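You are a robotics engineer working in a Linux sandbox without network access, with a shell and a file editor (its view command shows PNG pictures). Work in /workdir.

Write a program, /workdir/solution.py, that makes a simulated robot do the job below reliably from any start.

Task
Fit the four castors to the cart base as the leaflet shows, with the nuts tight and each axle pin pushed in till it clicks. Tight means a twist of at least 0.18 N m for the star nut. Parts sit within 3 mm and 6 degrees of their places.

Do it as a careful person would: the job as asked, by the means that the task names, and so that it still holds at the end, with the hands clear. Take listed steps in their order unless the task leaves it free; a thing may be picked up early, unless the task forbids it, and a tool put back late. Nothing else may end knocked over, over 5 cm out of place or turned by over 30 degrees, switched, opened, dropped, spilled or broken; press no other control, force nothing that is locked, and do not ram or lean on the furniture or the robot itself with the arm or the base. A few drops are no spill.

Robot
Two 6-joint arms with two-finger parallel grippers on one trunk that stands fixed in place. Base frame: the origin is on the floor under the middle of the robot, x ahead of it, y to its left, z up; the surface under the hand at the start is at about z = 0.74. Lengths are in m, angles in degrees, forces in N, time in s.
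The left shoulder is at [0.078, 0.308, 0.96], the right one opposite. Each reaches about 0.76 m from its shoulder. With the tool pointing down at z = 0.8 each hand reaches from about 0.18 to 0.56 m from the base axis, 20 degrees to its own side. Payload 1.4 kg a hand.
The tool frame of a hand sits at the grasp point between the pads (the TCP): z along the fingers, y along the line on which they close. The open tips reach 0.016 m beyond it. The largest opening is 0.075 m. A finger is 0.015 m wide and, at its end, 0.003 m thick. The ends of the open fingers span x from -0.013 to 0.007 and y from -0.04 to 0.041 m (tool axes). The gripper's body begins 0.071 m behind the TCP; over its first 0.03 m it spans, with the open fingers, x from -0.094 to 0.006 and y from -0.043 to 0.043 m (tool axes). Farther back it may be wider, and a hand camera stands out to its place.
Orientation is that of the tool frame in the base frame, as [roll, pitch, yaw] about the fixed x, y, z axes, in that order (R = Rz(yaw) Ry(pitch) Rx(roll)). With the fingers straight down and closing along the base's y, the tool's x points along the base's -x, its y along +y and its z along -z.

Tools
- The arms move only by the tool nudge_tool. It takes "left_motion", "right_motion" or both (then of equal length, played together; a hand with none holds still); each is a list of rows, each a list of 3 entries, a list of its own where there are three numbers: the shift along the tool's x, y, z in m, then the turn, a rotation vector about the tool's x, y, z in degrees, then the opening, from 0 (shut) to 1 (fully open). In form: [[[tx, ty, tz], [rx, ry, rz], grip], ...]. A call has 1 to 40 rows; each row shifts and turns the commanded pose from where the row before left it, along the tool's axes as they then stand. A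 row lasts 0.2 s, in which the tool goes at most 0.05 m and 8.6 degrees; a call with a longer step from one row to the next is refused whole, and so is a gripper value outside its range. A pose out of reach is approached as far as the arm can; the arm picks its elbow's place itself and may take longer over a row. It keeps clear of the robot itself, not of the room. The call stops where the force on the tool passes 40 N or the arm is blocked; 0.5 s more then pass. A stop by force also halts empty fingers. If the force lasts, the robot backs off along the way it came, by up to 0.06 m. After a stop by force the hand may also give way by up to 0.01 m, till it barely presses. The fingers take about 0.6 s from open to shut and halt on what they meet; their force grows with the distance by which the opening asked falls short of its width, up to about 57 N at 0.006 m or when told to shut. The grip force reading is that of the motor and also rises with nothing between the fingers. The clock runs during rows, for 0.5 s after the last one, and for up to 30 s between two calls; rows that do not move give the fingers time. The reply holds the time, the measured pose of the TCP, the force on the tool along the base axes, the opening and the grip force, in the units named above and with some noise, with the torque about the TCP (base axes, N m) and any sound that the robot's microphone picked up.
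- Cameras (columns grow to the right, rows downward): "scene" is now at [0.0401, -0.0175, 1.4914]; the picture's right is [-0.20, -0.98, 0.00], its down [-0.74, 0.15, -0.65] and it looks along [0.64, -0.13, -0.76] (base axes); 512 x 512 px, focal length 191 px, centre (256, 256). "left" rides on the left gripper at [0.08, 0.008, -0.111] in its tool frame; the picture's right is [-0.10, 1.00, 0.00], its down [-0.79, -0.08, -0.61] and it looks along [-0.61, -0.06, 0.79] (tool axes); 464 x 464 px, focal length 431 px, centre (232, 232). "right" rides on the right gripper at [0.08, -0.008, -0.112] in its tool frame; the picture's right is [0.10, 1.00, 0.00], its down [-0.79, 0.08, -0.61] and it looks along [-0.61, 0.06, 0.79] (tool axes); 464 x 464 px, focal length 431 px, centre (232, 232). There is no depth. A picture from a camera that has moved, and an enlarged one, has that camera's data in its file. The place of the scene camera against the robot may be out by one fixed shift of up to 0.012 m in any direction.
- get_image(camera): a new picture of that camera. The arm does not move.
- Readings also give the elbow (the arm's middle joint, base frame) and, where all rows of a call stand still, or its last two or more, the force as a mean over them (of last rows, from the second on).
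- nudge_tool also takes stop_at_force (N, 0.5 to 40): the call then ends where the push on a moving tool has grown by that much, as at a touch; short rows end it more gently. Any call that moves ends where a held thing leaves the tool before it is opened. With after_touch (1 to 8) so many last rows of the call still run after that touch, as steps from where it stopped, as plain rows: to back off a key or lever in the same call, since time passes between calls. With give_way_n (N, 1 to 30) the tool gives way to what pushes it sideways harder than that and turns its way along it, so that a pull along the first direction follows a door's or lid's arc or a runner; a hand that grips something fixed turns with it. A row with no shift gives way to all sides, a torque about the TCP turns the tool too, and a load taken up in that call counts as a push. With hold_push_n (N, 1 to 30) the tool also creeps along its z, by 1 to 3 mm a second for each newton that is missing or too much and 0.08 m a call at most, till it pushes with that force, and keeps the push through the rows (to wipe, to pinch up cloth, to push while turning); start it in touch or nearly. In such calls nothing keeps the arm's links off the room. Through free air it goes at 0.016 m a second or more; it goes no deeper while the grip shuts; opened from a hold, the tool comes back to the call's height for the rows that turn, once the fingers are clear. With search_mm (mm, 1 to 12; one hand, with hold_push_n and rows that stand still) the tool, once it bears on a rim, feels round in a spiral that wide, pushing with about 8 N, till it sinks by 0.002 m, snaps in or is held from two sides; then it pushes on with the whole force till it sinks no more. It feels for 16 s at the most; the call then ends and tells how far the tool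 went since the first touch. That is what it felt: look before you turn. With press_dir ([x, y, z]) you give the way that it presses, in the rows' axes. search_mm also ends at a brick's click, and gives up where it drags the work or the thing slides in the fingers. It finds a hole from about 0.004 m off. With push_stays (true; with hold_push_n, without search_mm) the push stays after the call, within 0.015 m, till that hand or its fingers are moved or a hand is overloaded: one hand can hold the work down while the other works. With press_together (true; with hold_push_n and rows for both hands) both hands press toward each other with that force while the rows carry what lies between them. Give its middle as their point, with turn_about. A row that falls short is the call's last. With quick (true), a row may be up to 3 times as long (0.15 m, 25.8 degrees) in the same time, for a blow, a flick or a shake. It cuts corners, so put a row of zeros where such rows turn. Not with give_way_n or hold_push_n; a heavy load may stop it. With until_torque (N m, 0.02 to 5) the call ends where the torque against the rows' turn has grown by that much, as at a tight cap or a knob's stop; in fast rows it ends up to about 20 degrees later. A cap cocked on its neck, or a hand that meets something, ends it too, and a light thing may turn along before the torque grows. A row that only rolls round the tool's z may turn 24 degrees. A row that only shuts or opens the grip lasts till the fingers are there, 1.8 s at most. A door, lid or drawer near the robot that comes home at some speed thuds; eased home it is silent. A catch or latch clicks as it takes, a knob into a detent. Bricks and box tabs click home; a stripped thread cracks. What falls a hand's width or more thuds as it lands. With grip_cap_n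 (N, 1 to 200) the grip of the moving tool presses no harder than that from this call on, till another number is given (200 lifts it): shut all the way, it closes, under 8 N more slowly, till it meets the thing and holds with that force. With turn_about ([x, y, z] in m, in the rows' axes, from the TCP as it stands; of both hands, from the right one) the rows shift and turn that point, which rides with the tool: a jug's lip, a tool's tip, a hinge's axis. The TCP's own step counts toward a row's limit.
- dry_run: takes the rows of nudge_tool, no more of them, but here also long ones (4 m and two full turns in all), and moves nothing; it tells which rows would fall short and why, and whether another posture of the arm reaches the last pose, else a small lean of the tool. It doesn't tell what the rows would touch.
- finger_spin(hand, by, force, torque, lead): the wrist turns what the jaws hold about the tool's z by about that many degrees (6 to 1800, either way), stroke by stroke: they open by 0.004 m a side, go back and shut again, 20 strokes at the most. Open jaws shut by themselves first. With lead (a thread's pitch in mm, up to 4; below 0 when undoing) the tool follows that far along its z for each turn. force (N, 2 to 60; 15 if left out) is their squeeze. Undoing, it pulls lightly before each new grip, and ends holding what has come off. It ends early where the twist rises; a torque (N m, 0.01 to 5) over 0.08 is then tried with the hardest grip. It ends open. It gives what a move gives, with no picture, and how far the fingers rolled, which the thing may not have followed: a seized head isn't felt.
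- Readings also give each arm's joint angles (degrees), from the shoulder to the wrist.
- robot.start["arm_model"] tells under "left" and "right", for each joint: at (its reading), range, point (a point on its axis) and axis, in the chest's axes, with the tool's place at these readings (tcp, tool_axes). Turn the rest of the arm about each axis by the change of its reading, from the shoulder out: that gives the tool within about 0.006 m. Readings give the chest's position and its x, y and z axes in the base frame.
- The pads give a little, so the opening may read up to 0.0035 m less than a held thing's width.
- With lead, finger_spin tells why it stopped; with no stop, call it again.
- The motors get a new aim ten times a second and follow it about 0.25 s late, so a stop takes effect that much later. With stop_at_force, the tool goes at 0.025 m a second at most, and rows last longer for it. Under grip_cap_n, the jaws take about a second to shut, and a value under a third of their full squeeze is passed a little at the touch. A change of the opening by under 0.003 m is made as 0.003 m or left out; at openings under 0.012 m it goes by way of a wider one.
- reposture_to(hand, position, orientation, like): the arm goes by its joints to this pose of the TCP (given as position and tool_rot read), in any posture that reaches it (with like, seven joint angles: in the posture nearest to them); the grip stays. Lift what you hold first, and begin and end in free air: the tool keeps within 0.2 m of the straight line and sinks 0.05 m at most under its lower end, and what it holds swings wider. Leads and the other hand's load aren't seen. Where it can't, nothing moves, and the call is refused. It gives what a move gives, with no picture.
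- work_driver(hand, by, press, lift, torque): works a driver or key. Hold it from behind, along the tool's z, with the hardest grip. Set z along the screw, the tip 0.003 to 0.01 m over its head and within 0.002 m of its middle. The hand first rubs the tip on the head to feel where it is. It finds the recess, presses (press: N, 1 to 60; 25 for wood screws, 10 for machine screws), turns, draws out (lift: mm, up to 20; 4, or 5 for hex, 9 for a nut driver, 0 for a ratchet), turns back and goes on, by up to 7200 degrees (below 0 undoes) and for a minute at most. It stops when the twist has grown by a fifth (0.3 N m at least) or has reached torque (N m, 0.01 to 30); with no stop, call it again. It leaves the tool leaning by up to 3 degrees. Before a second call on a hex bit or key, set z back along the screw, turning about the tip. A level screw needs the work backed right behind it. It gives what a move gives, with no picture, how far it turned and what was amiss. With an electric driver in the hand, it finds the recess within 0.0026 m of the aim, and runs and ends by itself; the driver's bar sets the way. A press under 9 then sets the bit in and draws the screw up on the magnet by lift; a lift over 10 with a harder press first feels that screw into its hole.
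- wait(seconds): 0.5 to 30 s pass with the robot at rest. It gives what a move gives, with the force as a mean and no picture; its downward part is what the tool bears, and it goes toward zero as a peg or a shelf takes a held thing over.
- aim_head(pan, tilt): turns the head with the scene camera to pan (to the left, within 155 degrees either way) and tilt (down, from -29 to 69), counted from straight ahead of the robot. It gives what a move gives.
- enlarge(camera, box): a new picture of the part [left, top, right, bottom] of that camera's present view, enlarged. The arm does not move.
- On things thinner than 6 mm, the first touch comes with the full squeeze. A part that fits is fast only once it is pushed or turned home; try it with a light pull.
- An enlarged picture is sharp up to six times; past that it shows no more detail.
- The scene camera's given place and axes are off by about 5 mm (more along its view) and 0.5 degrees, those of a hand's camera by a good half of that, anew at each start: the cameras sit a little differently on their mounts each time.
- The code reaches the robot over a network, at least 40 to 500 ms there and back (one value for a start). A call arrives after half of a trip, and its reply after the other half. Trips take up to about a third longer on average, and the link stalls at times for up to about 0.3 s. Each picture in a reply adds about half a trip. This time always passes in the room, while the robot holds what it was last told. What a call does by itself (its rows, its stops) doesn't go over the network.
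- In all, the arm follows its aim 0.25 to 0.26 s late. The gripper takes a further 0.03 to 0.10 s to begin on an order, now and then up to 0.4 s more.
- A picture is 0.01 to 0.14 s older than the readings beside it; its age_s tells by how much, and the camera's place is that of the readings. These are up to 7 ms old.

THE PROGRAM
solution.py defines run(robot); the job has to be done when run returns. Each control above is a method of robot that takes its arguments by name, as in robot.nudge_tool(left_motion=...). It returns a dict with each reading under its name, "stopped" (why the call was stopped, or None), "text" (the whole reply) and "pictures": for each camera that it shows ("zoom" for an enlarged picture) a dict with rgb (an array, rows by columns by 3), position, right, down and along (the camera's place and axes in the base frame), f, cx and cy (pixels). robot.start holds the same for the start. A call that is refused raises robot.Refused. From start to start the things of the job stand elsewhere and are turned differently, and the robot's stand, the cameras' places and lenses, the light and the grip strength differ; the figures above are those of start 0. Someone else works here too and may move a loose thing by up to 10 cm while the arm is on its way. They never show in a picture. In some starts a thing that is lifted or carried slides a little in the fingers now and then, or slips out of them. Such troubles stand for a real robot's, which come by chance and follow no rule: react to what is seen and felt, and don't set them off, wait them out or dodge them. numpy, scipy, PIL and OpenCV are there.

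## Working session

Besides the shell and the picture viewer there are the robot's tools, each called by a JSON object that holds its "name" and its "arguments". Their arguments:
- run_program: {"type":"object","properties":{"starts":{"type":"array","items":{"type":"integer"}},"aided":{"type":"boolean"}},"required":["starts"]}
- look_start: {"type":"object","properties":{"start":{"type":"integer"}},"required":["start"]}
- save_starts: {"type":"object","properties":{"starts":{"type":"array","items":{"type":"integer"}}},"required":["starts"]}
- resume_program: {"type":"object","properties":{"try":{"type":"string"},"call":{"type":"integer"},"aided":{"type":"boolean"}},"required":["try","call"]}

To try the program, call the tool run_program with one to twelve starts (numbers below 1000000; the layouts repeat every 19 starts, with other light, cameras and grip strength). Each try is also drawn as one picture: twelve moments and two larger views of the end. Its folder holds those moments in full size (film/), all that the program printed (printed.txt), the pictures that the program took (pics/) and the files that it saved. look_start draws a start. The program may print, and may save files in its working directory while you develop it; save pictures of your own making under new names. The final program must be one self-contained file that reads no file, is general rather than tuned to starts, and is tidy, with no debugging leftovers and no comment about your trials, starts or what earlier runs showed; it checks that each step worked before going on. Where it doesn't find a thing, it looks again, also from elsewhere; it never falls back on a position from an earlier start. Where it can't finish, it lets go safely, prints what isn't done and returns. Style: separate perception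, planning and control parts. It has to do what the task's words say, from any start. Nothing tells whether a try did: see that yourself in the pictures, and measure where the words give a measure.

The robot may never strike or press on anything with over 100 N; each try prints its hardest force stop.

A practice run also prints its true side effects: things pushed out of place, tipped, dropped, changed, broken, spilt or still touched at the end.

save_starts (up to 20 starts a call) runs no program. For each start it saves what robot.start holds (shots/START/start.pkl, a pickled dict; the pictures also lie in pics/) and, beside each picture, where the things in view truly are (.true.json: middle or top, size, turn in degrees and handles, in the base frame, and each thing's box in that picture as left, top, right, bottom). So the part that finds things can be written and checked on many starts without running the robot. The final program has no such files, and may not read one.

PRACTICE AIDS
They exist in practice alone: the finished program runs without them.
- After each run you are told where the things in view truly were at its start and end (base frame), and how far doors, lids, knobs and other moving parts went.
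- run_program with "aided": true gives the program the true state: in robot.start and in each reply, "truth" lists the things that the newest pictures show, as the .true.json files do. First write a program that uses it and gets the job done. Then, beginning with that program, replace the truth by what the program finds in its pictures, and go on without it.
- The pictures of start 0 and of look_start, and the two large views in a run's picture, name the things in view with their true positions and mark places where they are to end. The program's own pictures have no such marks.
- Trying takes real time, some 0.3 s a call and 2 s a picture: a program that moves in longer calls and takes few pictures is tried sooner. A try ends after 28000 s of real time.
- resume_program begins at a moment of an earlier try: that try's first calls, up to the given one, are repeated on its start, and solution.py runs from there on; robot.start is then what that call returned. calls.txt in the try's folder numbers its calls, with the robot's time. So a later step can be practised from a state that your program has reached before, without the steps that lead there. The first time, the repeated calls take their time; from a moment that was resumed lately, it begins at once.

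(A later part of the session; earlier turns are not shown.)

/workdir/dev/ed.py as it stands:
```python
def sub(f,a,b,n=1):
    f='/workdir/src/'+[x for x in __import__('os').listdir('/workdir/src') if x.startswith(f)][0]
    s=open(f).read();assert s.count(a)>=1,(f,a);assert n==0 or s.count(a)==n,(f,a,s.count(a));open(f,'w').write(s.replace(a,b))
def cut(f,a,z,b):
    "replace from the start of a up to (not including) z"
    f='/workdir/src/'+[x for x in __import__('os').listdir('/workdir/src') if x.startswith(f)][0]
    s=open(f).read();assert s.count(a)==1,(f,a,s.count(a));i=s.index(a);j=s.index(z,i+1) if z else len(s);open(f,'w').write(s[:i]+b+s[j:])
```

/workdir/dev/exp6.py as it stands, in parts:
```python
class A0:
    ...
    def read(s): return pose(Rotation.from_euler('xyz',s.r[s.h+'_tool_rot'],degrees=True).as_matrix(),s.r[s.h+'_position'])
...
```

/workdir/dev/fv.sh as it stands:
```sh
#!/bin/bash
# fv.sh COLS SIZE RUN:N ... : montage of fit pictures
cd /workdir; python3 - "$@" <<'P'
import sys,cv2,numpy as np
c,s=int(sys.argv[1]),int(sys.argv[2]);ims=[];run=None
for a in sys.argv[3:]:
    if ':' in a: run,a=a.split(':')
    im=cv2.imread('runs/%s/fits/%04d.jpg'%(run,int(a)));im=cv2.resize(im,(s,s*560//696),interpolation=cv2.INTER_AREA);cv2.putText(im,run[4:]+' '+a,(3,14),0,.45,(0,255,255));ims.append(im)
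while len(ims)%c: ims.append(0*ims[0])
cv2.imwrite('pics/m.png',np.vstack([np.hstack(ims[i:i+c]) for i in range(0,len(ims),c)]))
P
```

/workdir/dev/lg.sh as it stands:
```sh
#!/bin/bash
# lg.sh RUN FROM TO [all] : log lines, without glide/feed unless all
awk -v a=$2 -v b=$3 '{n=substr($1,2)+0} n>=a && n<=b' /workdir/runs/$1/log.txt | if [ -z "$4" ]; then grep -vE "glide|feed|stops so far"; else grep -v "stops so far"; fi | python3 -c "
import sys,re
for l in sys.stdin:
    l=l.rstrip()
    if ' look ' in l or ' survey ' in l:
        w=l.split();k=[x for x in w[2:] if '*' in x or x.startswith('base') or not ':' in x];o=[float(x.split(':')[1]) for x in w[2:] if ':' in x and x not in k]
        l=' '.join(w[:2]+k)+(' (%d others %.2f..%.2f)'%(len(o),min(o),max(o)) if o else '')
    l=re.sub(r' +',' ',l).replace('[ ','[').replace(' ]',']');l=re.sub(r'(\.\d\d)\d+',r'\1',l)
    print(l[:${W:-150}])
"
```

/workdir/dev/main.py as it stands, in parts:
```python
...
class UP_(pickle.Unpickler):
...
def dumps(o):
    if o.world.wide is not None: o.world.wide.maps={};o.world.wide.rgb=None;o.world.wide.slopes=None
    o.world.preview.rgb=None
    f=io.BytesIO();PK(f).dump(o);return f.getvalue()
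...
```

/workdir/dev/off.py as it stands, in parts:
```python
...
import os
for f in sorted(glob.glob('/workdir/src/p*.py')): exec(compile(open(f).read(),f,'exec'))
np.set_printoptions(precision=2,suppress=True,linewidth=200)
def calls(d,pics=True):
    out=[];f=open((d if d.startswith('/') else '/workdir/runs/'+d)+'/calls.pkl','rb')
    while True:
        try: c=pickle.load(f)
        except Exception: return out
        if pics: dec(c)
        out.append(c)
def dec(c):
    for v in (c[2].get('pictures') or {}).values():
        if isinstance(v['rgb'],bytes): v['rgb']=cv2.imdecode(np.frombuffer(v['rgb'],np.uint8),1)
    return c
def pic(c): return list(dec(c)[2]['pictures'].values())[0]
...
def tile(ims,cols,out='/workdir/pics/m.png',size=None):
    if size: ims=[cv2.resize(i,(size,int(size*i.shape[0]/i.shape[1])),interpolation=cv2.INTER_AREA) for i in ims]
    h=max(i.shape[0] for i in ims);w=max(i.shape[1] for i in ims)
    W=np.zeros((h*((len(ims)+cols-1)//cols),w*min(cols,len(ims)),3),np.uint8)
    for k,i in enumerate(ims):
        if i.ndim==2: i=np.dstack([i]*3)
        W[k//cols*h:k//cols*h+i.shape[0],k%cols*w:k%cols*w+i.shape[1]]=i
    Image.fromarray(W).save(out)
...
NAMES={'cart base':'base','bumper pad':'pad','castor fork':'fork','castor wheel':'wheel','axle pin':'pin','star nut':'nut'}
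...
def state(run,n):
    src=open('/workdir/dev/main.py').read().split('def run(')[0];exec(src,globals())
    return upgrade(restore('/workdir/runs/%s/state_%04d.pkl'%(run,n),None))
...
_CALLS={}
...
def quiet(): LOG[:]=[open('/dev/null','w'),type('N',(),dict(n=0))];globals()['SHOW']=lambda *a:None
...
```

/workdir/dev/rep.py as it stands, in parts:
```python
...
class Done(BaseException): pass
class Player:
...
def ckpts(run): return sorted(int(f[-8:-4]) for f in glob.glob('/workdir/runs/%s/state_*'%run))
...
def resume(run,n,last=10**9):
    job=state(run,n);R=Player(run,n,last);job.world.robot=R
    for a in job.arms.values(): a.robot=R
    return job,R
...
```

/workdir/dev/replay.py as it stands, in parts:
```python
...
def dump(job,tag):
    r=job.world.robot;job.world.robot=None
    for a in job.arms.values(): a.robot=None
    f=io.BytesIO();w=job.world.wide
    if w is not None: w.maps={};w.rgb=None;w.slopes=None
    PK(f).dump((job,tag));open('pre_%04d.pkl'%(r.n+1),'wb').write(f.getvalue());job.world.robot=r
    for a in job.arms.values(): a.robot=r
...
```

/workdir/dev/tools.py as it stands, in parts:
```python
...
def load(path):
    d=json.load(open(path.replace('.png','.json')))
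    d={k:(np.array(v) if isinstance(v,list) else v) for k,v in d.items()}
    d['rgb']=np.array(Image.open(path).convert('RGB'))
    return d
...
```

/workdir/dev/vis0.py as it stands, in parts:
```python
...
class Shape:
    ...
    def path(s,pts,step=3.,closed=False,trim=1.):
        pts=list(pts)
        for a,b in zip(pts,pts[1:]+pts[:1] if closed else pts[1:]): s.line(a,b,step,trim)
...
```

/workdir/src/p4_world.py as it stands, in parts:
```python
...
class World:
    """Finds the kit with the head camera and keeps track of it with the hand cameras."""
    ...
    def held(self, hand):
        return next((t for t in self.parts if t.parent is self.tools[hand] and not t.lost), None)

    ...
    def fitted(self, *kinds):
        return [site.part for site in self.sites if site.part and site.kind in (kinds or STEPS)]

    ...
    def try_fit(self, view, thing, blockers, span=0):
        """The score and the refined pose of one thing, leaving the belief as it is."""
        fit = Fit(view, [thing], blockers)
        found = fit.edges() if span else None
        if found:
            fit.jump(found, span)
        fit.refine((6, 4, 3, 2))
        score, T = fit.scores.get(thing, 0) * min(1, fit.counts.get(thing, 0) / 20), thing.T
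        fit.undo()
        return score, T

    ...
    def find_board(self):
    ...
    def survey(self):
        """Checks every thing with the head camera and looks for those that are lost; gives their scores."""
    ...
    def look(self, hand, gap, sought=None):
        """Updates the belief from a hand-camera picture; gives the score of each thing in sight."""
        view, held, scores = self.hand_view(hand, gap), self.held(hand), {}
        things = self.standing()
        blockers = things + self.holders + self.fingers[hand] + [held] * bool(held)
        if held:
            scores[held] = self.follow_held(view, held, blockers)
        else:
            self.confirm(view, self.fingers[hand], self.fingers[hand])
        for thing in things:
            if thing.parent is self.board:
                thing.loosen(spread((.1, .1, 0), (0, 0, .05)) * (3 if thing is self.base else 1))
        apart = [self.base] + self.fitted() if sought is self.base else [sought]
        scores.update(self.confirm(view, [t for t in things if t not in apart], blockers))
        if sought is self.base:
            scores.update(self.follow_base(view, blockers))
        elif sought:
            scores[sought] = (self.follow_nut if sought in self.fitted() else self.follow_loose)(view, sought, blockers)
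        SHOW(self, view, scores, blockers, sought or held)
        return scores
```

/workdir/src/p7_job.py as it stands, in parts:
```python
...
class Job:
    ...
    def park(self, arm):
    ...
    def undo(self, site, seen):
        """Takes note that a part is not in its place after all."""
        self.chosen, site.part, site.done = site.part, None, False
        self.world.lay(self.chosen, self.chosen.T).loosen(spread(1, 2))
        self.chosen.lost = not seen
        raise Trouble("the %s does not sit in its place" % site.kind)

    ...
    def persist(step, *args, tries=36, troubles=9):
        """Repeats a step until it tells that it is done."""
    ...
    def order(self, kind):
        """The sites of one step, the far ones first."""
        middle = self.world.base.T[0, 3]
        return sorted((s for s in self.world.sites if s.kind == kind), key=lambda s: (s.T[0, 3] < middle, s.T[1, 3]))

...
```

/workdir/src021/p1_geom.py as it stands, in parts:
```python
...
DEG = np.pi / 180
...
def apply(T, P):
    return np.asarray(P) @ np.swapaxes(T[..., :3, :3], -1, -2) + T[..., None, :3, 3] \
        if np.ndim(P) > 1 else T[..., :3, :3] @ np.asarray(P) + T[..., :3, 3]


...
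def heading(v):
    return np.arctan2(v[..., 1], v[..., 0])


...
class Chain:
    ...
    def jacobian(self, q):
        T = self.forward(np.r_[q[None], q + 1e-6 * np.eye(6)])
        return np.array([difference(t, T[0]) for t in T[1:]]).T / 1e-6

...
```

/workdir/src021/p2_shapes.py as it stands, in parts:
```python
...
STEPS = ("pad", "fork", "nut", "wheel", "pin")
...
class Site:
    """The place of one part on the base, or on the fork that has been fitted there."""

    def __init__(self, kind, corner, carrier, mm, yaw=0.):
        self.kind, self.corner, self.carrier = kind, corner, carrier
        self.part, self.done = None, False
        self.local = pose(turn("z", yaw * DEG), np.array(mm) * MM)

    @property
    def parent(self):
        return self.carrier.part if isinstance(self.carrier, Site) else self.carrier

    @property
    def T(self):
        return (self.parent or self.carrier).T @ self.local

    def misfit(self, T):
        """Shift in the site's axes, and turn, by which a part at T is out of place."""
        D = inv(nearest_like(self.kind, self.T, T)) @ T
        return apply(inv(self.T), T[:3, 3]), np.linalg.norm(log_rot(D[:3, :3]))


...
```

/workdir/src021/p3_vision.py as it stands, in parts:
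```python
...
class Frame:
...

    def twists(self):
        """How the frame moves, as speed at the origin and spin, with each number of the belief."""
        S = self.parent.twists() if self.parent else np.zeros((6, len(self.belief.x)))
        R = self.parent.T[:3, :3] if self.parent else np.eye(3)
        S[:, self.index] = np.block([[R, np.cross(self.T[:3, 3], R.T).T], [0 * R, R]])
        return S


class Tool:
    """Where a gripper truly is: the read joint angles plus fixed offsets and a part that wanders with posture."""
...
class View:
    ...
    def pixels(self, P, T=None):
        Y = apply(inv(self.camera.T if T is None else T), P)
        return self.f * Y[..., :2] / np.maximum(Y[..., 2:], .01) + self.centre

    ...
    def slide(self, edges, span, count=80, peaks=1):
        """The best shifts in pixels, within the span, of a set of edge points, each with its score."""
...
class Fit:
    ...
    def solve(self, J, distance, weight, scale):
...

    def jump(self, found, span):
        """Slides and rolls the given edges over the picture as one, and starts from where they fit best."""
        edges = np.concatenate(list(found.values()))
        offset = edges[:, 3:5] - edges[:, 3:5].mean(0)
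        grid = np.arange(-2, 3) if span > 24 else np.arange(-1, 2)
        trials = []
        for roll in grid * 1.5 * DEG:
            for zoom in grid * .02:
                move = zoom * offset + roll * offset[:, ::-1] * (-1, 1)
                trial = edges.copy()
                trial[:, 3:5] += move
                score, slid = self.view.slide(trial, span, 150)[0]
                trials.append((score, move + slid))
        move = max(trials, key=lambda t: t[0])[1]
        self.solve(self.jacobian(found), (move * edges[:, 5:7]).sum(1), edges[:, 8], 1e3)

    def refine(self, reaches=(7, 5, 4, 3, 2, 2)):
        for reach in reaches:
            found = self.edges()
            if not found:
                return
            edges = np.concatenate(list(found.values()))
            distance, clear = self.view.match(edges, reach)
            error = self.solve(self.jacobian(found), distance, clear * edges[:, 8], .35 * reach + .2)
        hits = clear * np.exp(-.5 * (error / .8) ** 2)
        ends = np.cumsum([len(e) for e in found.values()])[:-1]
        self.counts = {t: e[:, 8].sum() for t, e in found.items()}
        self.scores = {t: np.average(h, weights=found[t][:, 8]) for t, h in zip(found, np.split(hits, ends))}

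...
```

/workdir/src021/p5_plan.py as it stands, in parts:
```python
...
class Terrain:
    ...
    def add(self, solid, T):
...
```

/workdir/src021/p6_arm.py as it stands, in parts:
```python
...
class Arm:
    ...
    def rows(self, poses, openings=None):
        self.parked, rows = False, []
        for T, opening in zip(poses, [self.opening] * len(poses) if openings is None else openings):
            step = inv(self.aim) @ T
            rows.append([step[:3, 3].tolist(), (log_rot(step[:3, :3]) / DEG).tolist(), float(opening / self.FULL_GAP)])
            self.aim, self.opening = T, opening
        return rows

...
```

```bash
cd /workdir; W=150 dev/lg.sh 021_start108 972 981 a | cut -c1-120; W=150 dev/lg.sh 021_start109 945 1135 | grep -vE "adopt|hover change|stroke|end |wrench|height" | head -50;  dev/fv.sh 4 340 021_start108:974 021_start108:979 021_start108:1045 021_start108:1056 021_start108:1058
```

```text
[972] look base:0.65 nut*:0.59 (4 others 0.42..0.76)
[972] nut height 0.2 seen [-0.01 -0.06 0.5]
[972] ===== nut (-1, 1) [0.34 0.04]
[972] pick nut [0.74 -0.35 0.75] (-1, 1) start 2.1 total 9.1 right grip 7 50 0
[974] look
[974] hover change [-0.87 -1.82 -0.09 -0.09 0.03 -0.]
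[976] glide 21.7 left 31.2 [4.16 1.01 -0. 0.12 -1.12 0.15]
[977] glide 17.3 left 29.8 [7.34 -1.38 0. -0.23 -2.34 -0.]
[978] glide 13.0 left 26.7 [7.49 -0.36 0. -0.23 -2.24 0.1]
[979] look (1 others 0.08..0.08)
[980] glide 8.7 left 25.0 [8.04 -2.52 0. -0.24 -2.45 -0.02]
[981] glide 4.3 left 24.2 [11.05 -1.28 0. -0.08 -3.04 -0.06]
[981] gripped nut gap 42.8 short 24.2
[953] HEARD stopped in row 17 (left hand): the torque grew by the amount asked; the commanded pose is now the measured one ['stopped in row 17 (left h
[962] look base:0.80 nut*:0.60 (4 others 0.53..0.81)
[962] ===== nut (-1, -1) [0.34 -0.09]
[962] pick nut [0.62 -0.39 0.76] (-1, -1) start 1.1 total 1.6 right grip 4 25 0
[965] look nut*:0.67 (2 others 0.43..0.58)
[970] look nut*:0.62 (2 others 0.53..0.76)
[973] gripped nut gap 42.6 short 6.4
[975] TROUBLE the fingers did not get hold of the nut
[975] pick nut [0.62 -0.39 0.76] (-1, -1) start 2.2 total 2.2 right grip 2 0 0
[977] look nut*:0.52 (3 others 0.28..0.62)
[982] look nut*:0.57 (2 others 0.49..0.61)
[984] gripped nut gap 42.6 short 9.8
[986] TROUBLE the fingers did not get hold of the nut
[986] pick nut [0.62 -0.39 0.76] (-1, -1) start 2.1 total 2.4 right grip 1 -15 0
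[988] look nut*:0.62 (3 others 0.44..0.56)
[993] look nut*:0.62 (3 others 0.46..0.69)
[997] gripped nut gap 23.9 short 1.0
[999] slid nut 0.47 -> 0.66 [0.6 -0.05 0.08 1.53 1.82 -7.44]
[999] look nut*:0.69 (3 others 0.47..0.67)
[999] held nut 0.69 gap 23.9 vs grip [1.25 -0.02 1.08 -0.39 2.01 -0.11]
[999] drop nut 0.0 0 [0.34 -0.09]
[1001] look base*:0.60 (7 others 0.39..0.84)
[1006] look nut*:0.73 base:0.54 (3 others 0.64..0.85)
[1010] look nut*:0.65 base:0.43 (2 others 0.59..0.86)
[1010] gate nut aim 0.0 [0.34 -0.68 14.38] 0.1 true-belief [155.9 2.6 -13.1]
[1016] look nut*:0.61 base:0.55 (2 others 0.57..0.83)
[1016] entered nut left 1.0 [-0.35 -0.38 7.43] 0.2 true-belief [156.5 2.3 -6.1]
[1019] look base:0.45 (3 others 0.59..0.85)
[1019] placed nut 0.58 [-0.2 0.03 6.59] 0.2
[1019] arc 3.1 right 15 [-220. -400.]
[1021] look base*:0.69 (5 others 0.55..0.82)
[1022] look base:0.67 nut*:0.74 (4 others 0.57..0.82)
[1027] look base:0.61 (5 others 0.55..0.86)
[1042] look base:0.59 nut*:0.72 (4 others 0.58..0.89)
[1058] look base:0.55 nut*:0.68 (4 others 0.57..0.89)
[1072] look base:0.62 nut*:0.64 (4 others 0.58..0.90)
[1087] look nut*:0.67 (4 others 0.57..0.90)
[1095] HEARD stopped in row 3 (right hand): the torque grew by the amount asked; the commanded pose is now the measured one ['stopped in row 3 (right 
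[1106] look base:0.78 nut*:0.68 (3 others 0.54..0.81)
[1106] ===== nut (-1, 1) [0.34 0.05]
[1108] look nut*:0.47
[1108] grab nut [0.82 -0.31 0.75] inf None []
[1108] grab nut [0.82 -0.31 0.75] inf None []
[1108] grab nut [0.82 -0.31 0.75] inf None []
[1108] grab nut [0.82 -0.31 0.75] inf None []
[1108] grab nut [0.82 -0.31 0.75] inf None []
[1113] survey base:0.86 lost [] (21 others 0.55..0.89)
[1113] TROUBLE no nut can be got at
[1115] look nut*:0.47
[1115] grab nut [0.82 -0.3 0.75] inf None [][ WARN:0@0.015] global loadsave.cpp:275 findDecoder imread_('runs/021_start108/fits/1056.jpg'): can't open/read file: check file path/integrity
Traceback (most recent call last):
  File "<stdin>", line 5, in <module>
cv2.error: OpenCV(4.12.0) /io/opencv/modules/imgproc/src/resize.cpp:4208: error: (-215:Assertion failed) !ssize.empty() in function 'resize'
```

View /workdir/pics/m.png

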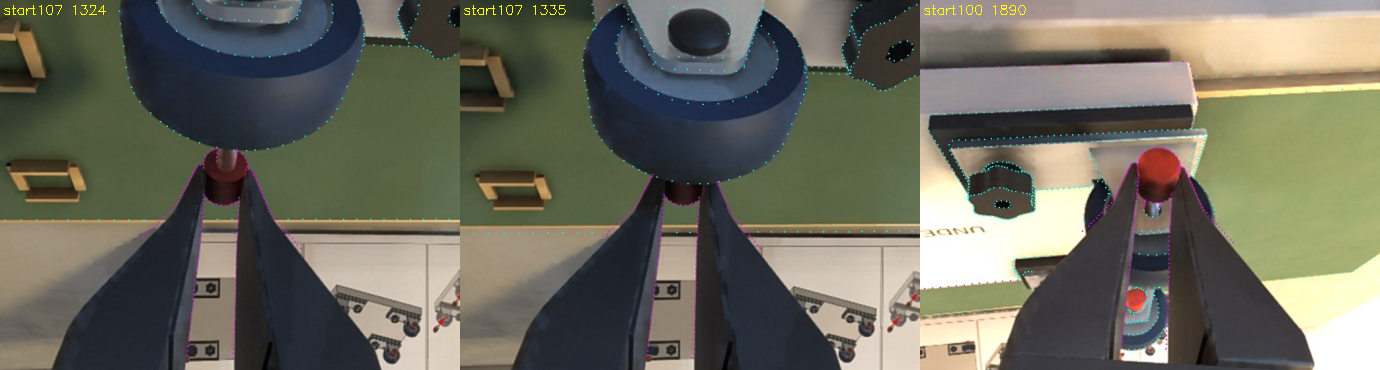

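```bash
cd /workdir; cat > dev/moves.py <<'E'
"""moves.py RUN KIND: true moves of parts that are not near a closed hand"""
exec(open('/workdir/dev/off.py').read())
run=sys.argv[1];C=calls(run,False);known=[]
for n,c in enumerate(C):
    tr=c[2].get('truth') if isinstance(c[2],dict) else None
    for t in tr or []:
        if NAMES.get(t['name']) not in sys.argv[2:]: continue
        p=np.array(t['centre'])
        if p[2]>.775: continue
        d=[np.linalg.norm(p-k[0]) for k in known]
        if not d or min(d)>.004: known.append([p,n,n,t['tilt'],t['name']])
        else: known[int(np.argmin(d))][2]=n
for k in known: print(k[4],np.round(k[0],3).tolist(),'calls',k[1],k[2],'tilt',k[3])
E
python3 dev/moves.py 021_start109 nut; echo;  python3 dev/moves.py 021_start108 nut | head -12; dev/fv.sh 4 340 021_start108:974 021_start108:979 021_start108:1045 021_start109:1108
```

```text
star nut [0.411, -0.504, 0.748] calls 0 665 tilt 0
star nut [0.537, -0.483, 0.751] calls 0 1799 tilt 53
star nut [0.494, -0.424, 0.757] calls 262 652 tilt 0

star nut [0.404, -0.456, 0.757] calls 0 749 tilt 0
star nut [0.331, -0.458, 0.752] calls 0 639 tilt 62
star nut [0.436, -0.273, 0.757] calls 341 626 tilt 0
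```

View /workdir/pics/m.png

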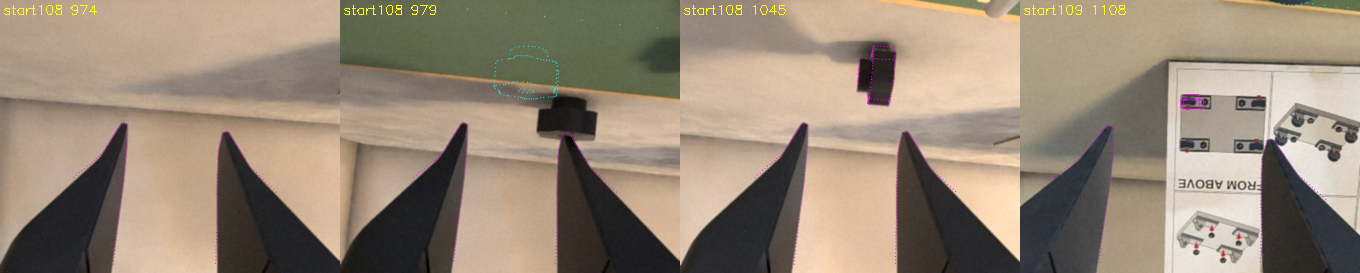

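```bash
cd /workdir; cat > /tmp/a.py <<'E'
exec(open('/workdir/dev/off.py').read());exec(open('/workdir/dev/rep.py').read())
ims=[]
for run in ('021_start108','021_start109'):
    C=calls(run,False)
    ims.append(pic(C[3])['rgb'][60:400])
    for k in ckpts(run)[::3]:
        job=state(run,k);W=job.world
        print(run[-3:],k,[(np.round(p.middle,3).tolist(),'S'*p.sighted,round(float(p.score),2),round(float(np.arccos(min(1,p.T[2,2]))/DEG))) for p in W.parts if p.kind=='nut' and p.parent is W.board],W.board.T[:2,3])
        if k>900: break
tile(ims,2,size=640)
E
python3 /tmp/a.py; grep -m1 -A0 "adopt nut" runs/021_start109/log.txt;  grep "adopt nut" runs/021_start109/log.txt | head -5; grep "adopt nut" runs/021_start108/log.txt | head -5
```

```text
[10] adopt nut 4 0 [0.76 0.73 0.7  0.65 0.45 0.22 0.22 0.17 0.1  0.1 ]
[10] adopt nut 4 0 [0.76 0.73 0.7  0.65 0.45 0.22 0.22 0.17 0.1  0.1 ]
[977] adopt nut 1 0 [0.52 0.52 0.35 0.21 0.15 0.11 0.06]
[1108] adopt nut 1 0 [0.43 0.44 0.45]
[1113] adopt nut 1 0 [0.65 0.46 0.21 0.16 0.08 0.   0.  ]
[1115] adopt nut 1 0 [0.46 0.48 0.49]
[10] adopt nut 4 0 [0.73 0.7  0.63 0.52 0.62 0.4  0.32 0.32 0.27 0.08]
[635] adopt nut 1 0 [0.48 0.34 0.19 0.11 0.07]
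[861] adopt nut 1 0 [0.54 0.34 0.29 0.11 0.   0.  ]
[985] adopt nut 1 1 [0.31 0.39 0.37 0.06 0.15]
[990] adopt nut 1 0 [0.72 0.45 0.48 0.38 0.18 0.05 0.  ]Traceback (most recent call last):
  File "/tmp/a.py", line 5, in <module>
    ims.append(pic(C[3])['rgb'][60:400])
               ~~~^^^^^^
  File "<string>", line 18, in pic
IndexError: list index out of range
```

View /workdir/pics/m.png

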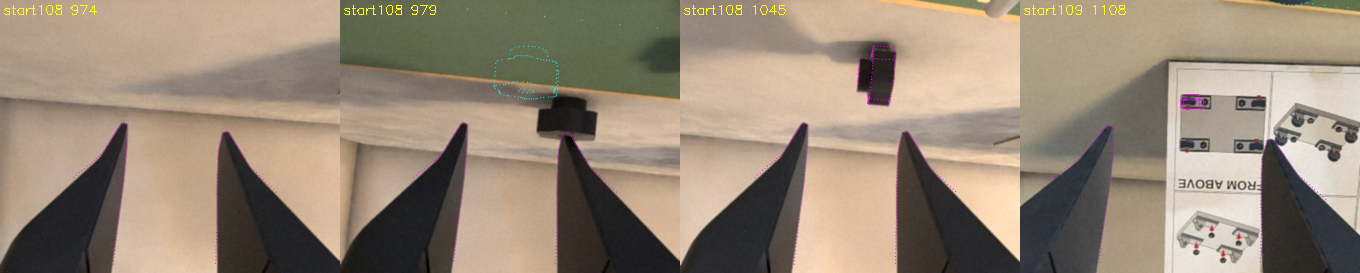

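```bash
cd /workdir; sed -i 's/pic(C\[3\])\[.rgb.\]\[60:400\]/pic(C[5])["rgb"][60:400]/' /tmp/a.py; python3 /tmp/a.py
```

```text
108 47 [([0.744, -0.353, 0.748], '', 0.73, 0), ([0.412, -0.452, 0.757], '', 0.7, 0), ([0.443, -0.268, 0.757], '', 0.63, 0), ([0.339, -0.454, 0.753], '', 0.62, 62)] [ 0.52 -0.03]
108 250 [([0.744, -0.352, 0.748], '', 0.73, 0), ([0.412, -0.451, 0.757], '', 0.7, 0), ([0.443, -0.267, 0.757], '', 0.63, 0), ([0.339, -0.453, 0.752], '', 0.62, 62)] [ 0.52 -0.02]
108 449 [([0.743, -0.353, 0.747], '', 0.73, 0), ([0.411, -0.452, 0.756], '', 0.7, 0), ([0.442, -0.269, 0.757], '', 0.63, 0), ([0.338, -0.454, 0.752], '', 0.62, 60)] [ 0.52 -0.03]
108 738 [([0.745, -0.352, 0.746], '', 0.73, 0), ([0.413, -0.451, 0.756], '', 0.7, 0), ([0.443, -0.268, 0.756], '', 0.63, 0)] [ 0.52 -0.02]
109 47 [([0.406, -0.507, 0.748], '', 0.76, 0), ([0.622, -0.381, 0.757], '', 0.73, 0), ([0.49, -0.427, 0.757], '', 0.7, 0), ([0.816, -0.314, 0.753], '', 0.65, 43)] [ 0.51 -0.03]
109 211 [([0.403, -0.509, 0.748], '', 0.76, 0), ([0.618, -0.384, 0.757], '', 0.73, 0), ([0.487, -0.43, 0.757], '', 0.7, 0), ([0.813, -0.318, 0.753], '', 0.65, 43)] [ 0.51 -0.04]
109 440 [([0.401, -0.511, 0.747], '', 0.76, 0), ([0.616, -0.385, 0.756], '', 0.73, 0), ([0.484, -0.431, 0.756], '', 0.7, 0), ([0.812, -0.32, 0.752], '', 0.65, 43)] [ 0.51 -0.04]
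109 830 [([0.615, -0.387, 0.756], '', 0.73, 0), ([0.483, -0.432, 0.756], '', 0.7, 0), ([0.811, -0.322, 0.751], '', 0.65, 43)] [ 0.51 -0.04]
109 1164 [([0.805, -0.312, 0.76], 'S', 0.51, 30)] [ 0.51 -0.04]
```

View /workdir/pics/m.png

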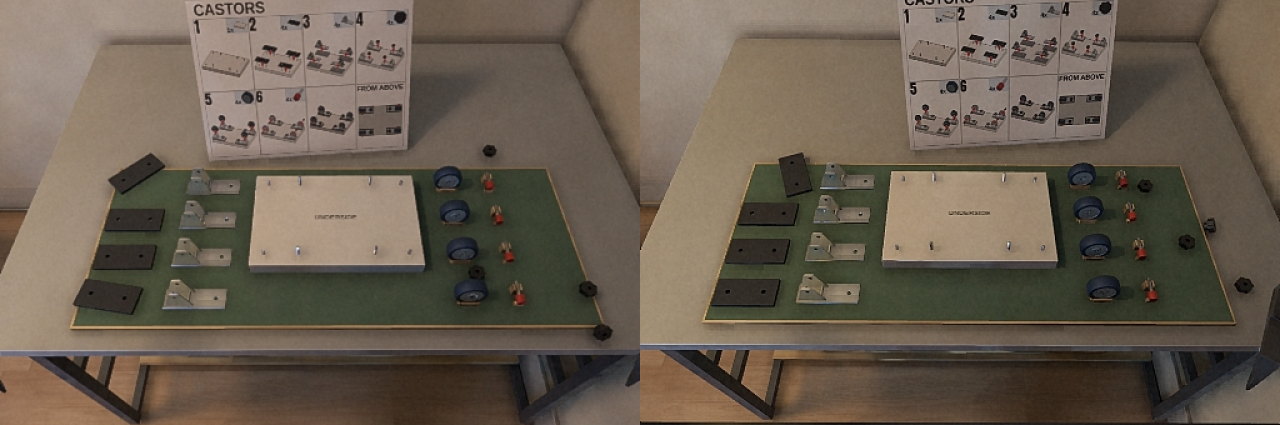

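```bash
cd /workdir; ls shots | xargs; ls surv | xargs | cut -c1-300; python3 - <<'E'
import json,glob
seen=set()
for f in sorted(glob.glob('/workdir/shots/*/pics/*scene*.true.json')):
    d=json.load(open(f));d=d if isinstance(d,list) else d.get('things',d)
    s=f.split('/')[3]
    if not seen: print({t['name'] for t in d})
    seen.add(s)
    print(s,[(t['name'][:6],t.get('centre',t.get('top')),t.get('size'),t.get('yaw'),t.get('tilt')) for t in d if 'leaf' in t['name'] or 'board' in t['name'] or 'mat' in t['name'] or 'card' in t['name']])
    if len(seen)>2: break
E
```

```text
0 1 10 11 12 13 14 15 16 17 18 2 3 4 5 6 7 8 9
0.pkl 1.pkl 12.pkl 13.pkl 14.pkl 16.pkl 18.pkl 2.pkl 29.pkl 42.pkl 7.pkl 9.pkl
{'axle pin', 'bumper pad', 'cart base', 'castor fork', 'castor wheel'}
0 []
1 []
10 []
```

```bash
cd /workdir; cat > /tmp/a.py <<'E'
exec(open('/workdir/dev/off.py').read());exec(open('/workdir/dev/rep.py').read())
quiet();ims=[]
for s in range(100,110):
    run='021_start%d'%s
    f=open('runs/%s/calls.pkl'%run,'rb');_CALLS.clear();_CALLS[run]=[pickle.load(f) for _ in range(12)]
    R=Player(run,0,11);job=Job(R);W=job.world
    for a in job.arms.values(): job.park(a)
    z=World.zoom;V=[]
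    World.zoom=lambda s,*a:(V.append(z(s,*a)),V[-1])[1]
    W.find_board();World.zoom=z;v=V[0]
    # rectify the plane x=.24 of the board: y from .6 to -.6, z from .25 to -.05
    y,h=np.meshgrid(np.arange(.6,-.6,-.004),np.arange(.24,-.06,-.004))
    uv=v.pixels(apply(W.board.T,np.stack([y*0+.24,y,h],-1))).astype(np.float32)
    im=cv2.remap(v.rgb,uv[...,0]-.5,uv[...,1]-.5,cv2.INTER_LINEAR);im=np.clip(im*1.4,0,255).astype(np.uint8)
    im[:,150]=(255,0,0);im[60]=(0,255,0);im[::4,[75,225]]=(255,255,0);ims.append(im)
    print(s,W.board.T[:2,3],round(heading(W.board.T[:3,0])/DEG,1),end='; ')
tile(ims,4)
E
python3 /tmp/a.py
```

```text
100 [ 0.52 -0.02] 0.7; 101 [ 0.52 -0.08] 0.1; 102 [0.52 0.01] -1.3; 103 [ 0.52 -0.02] -0.3; 104 [ 0.52 -0.03] -0.4; 105 [0.53 0.06] -0.1; 106 [ 0.52 -0.04] 0.2; 107 [ 0.51 -0.03] 0.8; 108 [ 0.51 -0.02] 0.2; 109 [ 0.52 -0.02] -0.0; 
```

View /workdir/pics/m.png

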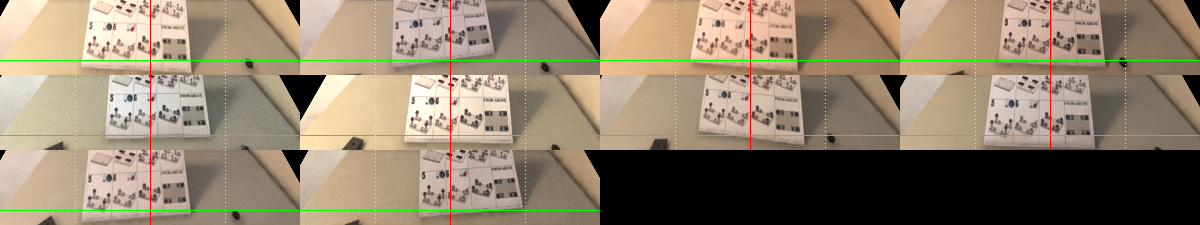

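```bash
cd /workdir; mkdir -p first; cat > /tmp/a.py <<'E'
exec(open('/workdir/dev/off.py').read());exec(open('/workdir/dev/rep.py').read())
exec(open('/workdir/dev/main.py').read().split('def run(')[0])
quiet()
for s in range(100,110):
    run='021_start%d'%s
    f=open('runs/%s/calls.pkl'%run,'rb');_CALLS.clear();_CALLS[run]=[pickle.load(f) for _ in range(60)]
    R=Player(run,0,59);job=Job(R);W=job.world;seen=set()
    def look(hand,gap,sought=None):
        if hand not in seen:
            seen.add(hand);W.robot=None
            for a in job.arms.values(): a.robot=None
            del W.look
            wide=W.wide;import copy as cp;W.wide=cp.copy(wide)
            pickle.dump((dumps(job),hand,gap,R.C[R.n+1]),open('first/%d%s.pkl'%(s,hand),'wb'))
            W.wide=wide;W.look=look;W.robot=R
            for a in job.arms.values(): a.robot=R
            if len(seen)==2: raise Done()
        return World.look(W,hand,gap,sought)
    W.look=look
    try: job.persist(job.bring_base,tries=6)
    except Done: pass
E
python3 /tmp/a.py; ls first | wc -l
cat > dev/locktest.py <<'E'
exec(open('/workdir/dev/off.py').read());exec(open('/workdir/dev/main.py').read().split('def run(')[0])
quiet();rng=np.random.default_rng(0);tot=bad=0;t0=time.time()
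def load(f):
    b,hand,gap,c=pickle.load(open(f,'rb'));job=UP_(io.BytesIO(b)).load();c=dec(c)
    job.world.robot=type('R',(),dict(get_image=staticmethod(lambda camera:c[2])));job.world.leaflet=0
    return job.world,hand,gap
for f in sorted(glob.glob('/workdir/first/*.pkl')):
    out=[];ref=f[:-4]+'.npy'
    def one(x):
        W,hand,gap=load(f);t=W.tools[hand];W.belief.x[t.fixed]=x;sc=W.look(hand,gap,W.base)
        return sc.get(W.base,0)*(not W.base.lost),np.mean(list(sc.values())),t.offset
    if not os.path.exists(ref):
        r=[one(np.zeros(6))]+[one(rng.normal(size=6)*Tool.OFFSET*.4) for _ in range(4)];np.save(ref,max(r,key=lambda r:r[0]+r[1])[2])
    x=np.load(ref)
    r=[one(np.zeros(6))]+[one(x+rng.normal(size=6)*Tool.OFFSET*.7) for _ in range(5)]
    best=max(a+b for a,b,_ in r);n=sum(a+b<best-.2 or a==0 for a,b,_ in r);tot+=len(r);bad+=n
    print(f[-12:-4],x/DEG,' '.join('%.2f/%.2f'%(a,b) for a,b,_ in r),n)
print(bad,tot,time.time()-t0)
E
python3 dev/locktest.py
```

```text
20
/100left [ 1.39 -0.19 -0.    0.07  2.16 -1.75] 0.66/0.67 0.47/0.57 0.64/0.63 0.63/0.62 0.53/0.51 0.65/0.61 2
100right [ 1.54 -1.02  0.94 -3.59  2.22 -1.34] 0.63/0.69 0.66/0.73 0.66/0.73 0.66/0.75 0.66/0.57 0.66/0.75 0
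/101left [ 0.26  0.96 -1.17  3.25  0.29 -1.  ] 0.65/0.56 0.65/0.58 0.49/0.26 0.45/0.55 0.42/0.51 0.36/0.27 4
101right [-0.73  0.79 -0.76  3.48 -1.09 -1.89] 0.66/0.71 0.66/0.71 0.67/0.71 0.66/0.71 0.66/0.67 0.66/0.71 0
/102left [-1.07  0.65 -1.3   1.89 -1.74  0.08] 0.66/0.58 0.62/0.54 0.65/0.58 0.68/0.60 0.67/0.56 0.58/0.52 0
102right [-0.27  0.75 -1.13  3.75  0.96 -0.53] 0.56/0.51 0.56/0.62 0.55/0.47 0.57/0.62 0.53/0.50 0.57/0.62 0
/103left [ 0.69 -0.93  1.   -0.41 -0.48 -1.69] 0.65/0.56 0.65/0.55 0.67/0.60 0.67/0.60 0.00/0.43 0.67/0.60 1
103right [ 0.38  0.61 -1.17  1.56  1.47  0.41] 0.63/0.71 0.65/0.64 0.63/0.71 0.63/0.71 0.64/0.43 0.64/0.63 1
/104left [ 1.11 -0.48 -0.65  2.51  2.35  3.19] 0.00/0.40 0.54/0.31 0.40/0.47 0.00/0.26 0.44/0.27 0.50/0.48 3
104right [-1.12  0.47 -0.55  2.18  0.17 -0.46] 0.57/0.66 0.66/0.74 0.66/0.74 0.65/0.71 0.65/0.69 0.66/0.70 0
/105left [-0.54  0.07 -0.65 -1.62 -0.8  -0.69] 0.60/0.61 0.53/0.57 0.37/0.55 0.53/0.57 0.37/0.54 0.53/0.53 2
105right [-0.97  0.55 -0.74  1.05  0.78 -1.52] 0.35/0.57 0.00/0.38 0.38/0.54 0.00/0.36 0.63/0.66 0.44/0.50 5
/106left [-0.69  0.46 -1.49  0.29 -0.3   2.54] 0.56/0.55 0.00/0.44 0.62/0.54 0.40/0.48 0.00/0.46 0.63/0.52 3
106right [-0.36 -0.82  0.75 -1.58 -1.18 -3.  ] 0.55/0.63 0.58/0.65 0.58/0.65 0.58/0.65 0.55/0.59 0.58/0.65 0
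/107left [-0.48  0.16 -0.97  2.04 -2.51  0.98] 0.52/0.55 0.58/0.46 0.61/0.53 0.53/0.53 0.60/0.58 0.53/0.53 0
107right [ 1.74 -0.72  0.77 -0.96  3.44  0.22] 0.60/0.61 0.61/0.67 0.70/0.66 0.67/0.67 0.59/0.66 0.71/0.63 0
/108left [-0.32 -0.29  0.25 -0.52 -1.93 -0.94] 0.68/0.65 0.47/0.63 0.68/0.60 0.67/0.64 0.65/0.60 0.68/0.65 1
108right [ 0.84 -0.8   0.72 -2.39  1.32  1.59] 0.56/0.63 0.57/0.67 0.38/0.61 0.56/0.63 0.56/0.63 0.39/0.61 2
/109left [ 0.38 -0.14 -0.11  1.18 -1.22  0.91] 0.64/0.57 0.64/0.58 0.38/0.54 0.62/0.62 0.64/0.63 0.64/0.62 1
109right [ 0.87  0.49 -0.95  1.53  2.18 -1.67] 0.62/0.53 0.63/0.73 0.46/0.47 0.62/0.59 0.62/0.69 0.00/0.35 3
28 120 116.20976781845093
```

```bash
cd /workdir; cat dev/ed.py; python3 - <<'E'
exec(open('/workdir/dev/ed.py').read())
cut('p3','    def jump(self, found, span):','    def refine(self',
'''    def jumps(self, found, span, peaks=1):
        """Slides and rolls the given edges over the picture as one; gives the beliefs with which they fit best."""
        edges = np.concatenate(list(found.values()))
        offset = edges[:, 3:5] - edges[:, 3:5].mean(0)
        grid = np.arange(-2, 3) if span > 24 else np.arange(-1, 2)
        trials, moves, beliefs = [], [], []
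        for roll, zoom in product(grid * 1.5 * DEG, grid * .02):
            move = zoom * offset + roll * offset[:, ::-1] * (-1, 1)
            trial = edges.copy()
            trial[:, 3:5] += move
            trials += [(score, move + slid) for score, slid in self.view.slide(trial, span, 150, min(peaks, 2))]
        for _, move in sorted(trials, key=lambda t: -t[0]):
            if len(moves) < peaks and all(np.abs(move - other).mean() > 5 for other in moves):
                moves.append(move)
                self.solve(self.jacobian(found), (move * edges[:, 5:7]).sum(1), edges[:, 8], 1e3)
                beliefs.append(self.belief.x.copy())
                self.undo()
        return beliefs

    def lock(self, span=12):
        """Finds the edges as far off as the belief allows; the greater the doubt, the more starts are tried."""
        found = self.edges()
        doubt = self.doubt(found) if found else 0
        if doubt < 2:
            return self.refine()
        starts, ends = self.jumps(found, span + 3 * doubt, 1 if doubt < 8 else 4), []
        for start in starts if len(starts) > 1 else []:
            self.belief.x[:] = start
            self.refine((16, 12, 9, 7, 5, 3))
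            ends.append((sum(score * self.counts[t] for t, score in self.scores.items()), self.belief.x.copy()))
        self.belief.x[:] = max(ends, key=lambda e: e[0])[1] if ends else starts[0]
        self.refine()

''')
sub('p4','''            fit.jump(found, span)
''','''            self.belief.x[:] = fit.jumps(found, span)[0]
''')
sub('p4','''            found = fit.edges()
            if found and fit.doubt(found) > 2:
                fit.jump(found, 12 + 3 * fit.doubt(found))
            fit.refine()
''','''            fit.lock()
''')
E
python3 dev/locktest.py | tail -21 | awk '{print $1,$NF}' | xargs; python3 - <<'E'
exec(open('/workdir/dev/ed.py').read())
sub('p4','''        apart = [self.base] + self.fitted() if sought is self.base else [sought]
''','''        apart = [self.base] + self.fitted() if sought is self.base else [sought]
        apart = [] if self.tools[hand].strange else apart
''')
sub('p3','''    def twists(self):
        J = self.chain''','''    @property
    def strange(self):
        """Whether the fixed offsets are still all but unknown."""
        return np.sqrt(self.belief.P[self.fixed, self.fixed] / self.OFFSET ** 2).mean() > .6

    def twists(self):
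        J = self.chain''')
E
python3 dev/locktest.py
```

```text
def sub(f,a,b,n=1):
    f='/workdir/src/'+[x for x in __import__('os').listdir('/workdir/src') if x.startswith(f)][0]
    s=open(f).read();assert s.count(a)>=1,(f,a);assert n==0 or s.count(a)==n,(f,a,s.count(a));open(f,'w').write(s.replace(a,b))
def cut(f,a,z,b):
    "replace from the start of a up to (not including) z"
    f='/workdir/src/'+[x for x in __import__('os').listdir('/workdir/src') if x.startswith(f)][0]
    s=open(f).read();assert s.count(a)==1,(f,a,s.count(a));i=s.index(a);j=s.index(z,i+1) if z else len(s);open(f,'w').write(s[:i]+b+s[j:])
/100left 5 100right 0 /101left 3 101right 0 /102left 3 102right 0 /103left 2 103right 0 /104left 3 104right 0 /105left 5 105right 1 /106left 2 106right 0 /107left 0 107right 2 /108left 1 108right 3 /109left 3 109right 0 33 151.29727005958557
/100left [ 1.39 -0.19 -0.    0.07  2.16 -1.75] 0.70/0.66 0.70/0.66 0.70/0.67 0.48/0.59 0.70/0.67 0.48/0.60 2
100right [ 1.54 -1.02  0.94 -3.59  2.22 -1.34] 0.66/0.73 0.66/0.74 0.66/0.74 0.67/0.74 0.66/0.74 0.66/0.73 0
/101left [ 0.26  0.96 -1.17  3.25  0.29 -1.  ] 0.46/0.55 0.65/0.58 0.65/0.57 0.65/0.59 0.65/0.58 0.46/0.56 2
101right [-0.73  0.79 -0.76  3.48 -1.09 -1.89] 0.67/0.71 0.67/0.71 0.67/0.71 0.67/0.71 0.67/0.71 0.66/0.71 0
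/102left [-1.07  0.65 -1.3   1.89 -1.74  0.08] 0.69/0.61 0.68/0.61 0.69/0.61 0.69/0.58 0.69/0.61 0.68/0.61 0
102right [-0.27  0.75 -1.13  3.75  0.96 -0.53] 0.59/0.68 0.59/0.68 0.61/0.35 0.59/0.68 0.59/0.68 0.59/0.68 1
/103left [ 0.69 -0.93  1.   -0.41 -0.48 -1.69] 0.67/0.61 0.67/0.61 0.67/0.61 0.67/0.61 0.67/0.61 0.46/0.50 1
103right [ 0.38  0.61 -1.17  1.56  1.47  0.41] 0.63/0.71 0.63/0.71 0.64/0.71 0.64/0.71 0.55/0.65 0.54/0.64 0
/104left [ 1.11 -0.48 -0.65  2.51  2.35  3.19] 0.55/0.49 0.55/0.48 0.56/0.49 0.55/0.49 0.55/0.49 0.55/0.49 0
104right [-1.12  0.47 -0.55  2.18  0.17 -0.46] 0.66/0.74 0.66/0.74 0.66/0.73 0.58/0.68 0.66/0.73 0.66/0.73 0
/105left [-0.54  0.07 -0.65 -1.62 -0.8  -0.69] 0.61/0.61 0.00/0.40 0.61/0.61 0.61/0.61 0.61/0.62 0.61/0.61 1
105right [-0.97  0.55 -0.74  1.05  0.78 -1.52] 0.63/0.66 0.47/0.58 0.63/0.66 0.63/0.66 0.63/0.66 0.64/0.66 1
/106left [-0.69  0.46 -1.49  0.29 -0.3   2.54] 0.64/0.58 0.64/0.58 0.64/0.58 0.64/0.58 0.63/0.58 0.64/0.59 0
106right [-0.36 -0.82  0.75 -1.58 -1.18 -3.  ] 0.59/0.65 0.59/0.65 0.59/0.65 0.58/0.65 0.59/0.65 0.59/0.65 0
/107left [-0.48  0.16 -0.97  2.04 -2.51  0.98] 0.61/0.61 0.61/0.61 0.61/0.61 0.61/0.61 0.61/0.60 0.61/0.61 0
107right [ 1.74 -0.72  0.77 -0.96  3.44  0.22] 0.72/0.71 0.71/0.71 0.71/0.71 0.72/0.71 0.72/0.71 0.72/0.71 0
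/108left [-0.32 -0.29  0.25 -0.52 -1.93 -0.94] 0.66/0.61 0.68/0.66 0.66/0.62 0.49/0.63 0.68/0.66 0.60/0.60 1
108right [ 0.84 -0.8   0.72 -2.39  1.32  1.59] 0.57/0.66 0.57/0.66 0.57/0.66 0.57/0.67 0.57/0.67 0.43/0.60 1
/109left [ 0.38 -0.14 -0.11  1.18 -1.22  0.91] 0.65/0.67 0.64/0.66 0.65/0.66 0.65/0.66 0.64/0.67 0.65/0.66 0
109right [ 0.87  0.49 -0.95  1.53  2.18 -1.67] 0.63/0.72 0.63/0.72 0.63/0.72 0.63/0.72 0.63/0.72 0.63/0.72 0
10 120 170.81585431098938
```

```bash
cd /workdir; cp src/p3_vision.py /tmp/p3.bak; sed -i 's/1 if doubt < 8 else 4/1/' src/p3_vision.py; python3 dev/locktest.py | awk '{print $1,$NF; n=$1}' | xargs; cp /tmp/p3.bak src/p3_vision.py
```

```text
/100left 2 100right 0 /101left 5 101right 1 /102left 2 102right 1 /103left 1 103right 1 /104left 3 104right 2 /105left 2 105right 2 /106left 2 106right 0 /107left 0 107right 1 /108left 3 108right 2 /109left 2 109right 0 32 65.61824679374695
```

```bash
cd /workdir; sed -i "s#glob.glob('/workdir/src/p\*.py')#glob.glob('/workdir/%s/p*.py'%os.environ.get('SRC','src'))#" dev/off.py; cat > /tmp/b.py <<'E'
exec(open('/workdir/dev/off.py').read());exec(open('/workdir/dev/rep.py').read())
run=sys.argv[1];quiet();rows=[]
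l0=World.look
def look(W,hand,gap,sought=None):
    t=W.tools[hand];o0=t.offset.copy();sc=l0(W,hand,gap,sought)
    rows.append((R.n,hand=='left',sum(s>.5 for p,s in sc.items() if not isinstance(p.parent,Tool)),bool(W.held(hand)),*t.q,*t.offset,*o0))
    return sc
World.look=look
job,R=resume(run,ckpts(run)[0],int(sys.argv[2]))
try:
    for kind in STEPS:
        for s in job.order(kind):
            if not s.done: job.persist(job.advance,s)
        job.survey()
except (Done,Trouble) as e: print(run,R.n,e)
np.save('/tmp/off_%s.npy'%run,np.array(rows,float))
E
(SRC=src021 timeout 550 python3 /tmp/b.py 021_start108 1100 &  SRC=src021 timeout 550 python3 /tmp/b.py 021_start102 1300; wait)
```

```text
021_start108 523 
021_start102 1301 
```

```bash
cd /workdir; cat > /tmp/c.py <<'E'
exec(open('/workdir/dev/off.py').read())
for run in ('102','108'):
    A=np.load('/tmp/off_021_start%s.npy'%run)
    for left in (0,1):
        a=A[(A[:,1]==left)&(A[:,2]>=2)];q=a[:,4:10];o=a[:,10:16]/DEG;inn=(a[:,10:16]-a[:,16:22])/DEG
        if len(a)<15: continue
        c=np.cumsum(q[:,1:4],1);s=np.sin(c)
        t4=.074*s[:,2]+.08*s[:,2];t3=.252*s[:,1]+t4*.7;t2=.264*s[:,0]*1.5+t3
        print(run,left,len(a),'sd',o.std(0),'innov',inn.std(0))
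        for j,t in((1,t2),(2,t3),(3,t4)):
            k=np.polyfit(t,o[:,j],1);print('   joint',j,'range',np.ptp(t).round(2),'slope',k[0].round(2),'resid',(o[:,j]-np.polyval(k,t)).std().round(2))
        print('   corr with own angle',[round(np.polyfit(q[:,j],o[:,j],1)[0],2) for j in range(6)])
E
python3 /tmp/c.py
```

```text
102 0 82 sd [0.14 0.11 0.31 0.35 0.21 0.14] innov [0.1  0.09 0.1  0.2  0.17 0.12]
   joint 1 range 0.32 slope -0.29 resid 0.1
   joint 2 range 0.15 slope 3.49 resid 0.3
   joint 3 range 0.1 slope 6.54 resid 0.29
   corr with own angle [np.float64(0.04), np.float64(-0.09), np.float64(-0.25), np.float64(-0.57), np.float64(-0.46), np.float64(0.02)]
102 1 86 sd [0.12 0.19 0.11 0.24 0.39 0.24] innov [0.1  0.13 0.1  0.16 0.4  0.16]
   joint 1 range 0.3 slope 0.9 resid 0.17
   joint 2 range 0.13 slope 1.62 resid 0.1
   joint 3 range 0.11 slope 5.12 resid 0.2
   corr with own angle [np.float64(-0.03), np.float64(0.28), np.float64(-0.09), np.float64(-0.55), np.float64(-1.99), np.float64(0.14)]
108 1 47 sd [0.08 0.2  0.2  0.15 0.3  0.15] innov [0.12 0.14 0.1  0.1  0.34 0.12]
   joint 1 range 0.29 slope 1.5 resid 0.16
   joint 2 range 0.12 slope 2.47 resid 0.19
   joint 3 range 0.11 slope 1.8 resid 0.14
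   corr with own angle [np.float64(-0.05), np.float64(0.46), np.float64(-0.09), np.float64(-0.35), np.float64(-0.9), np.float64(0.0)]
```

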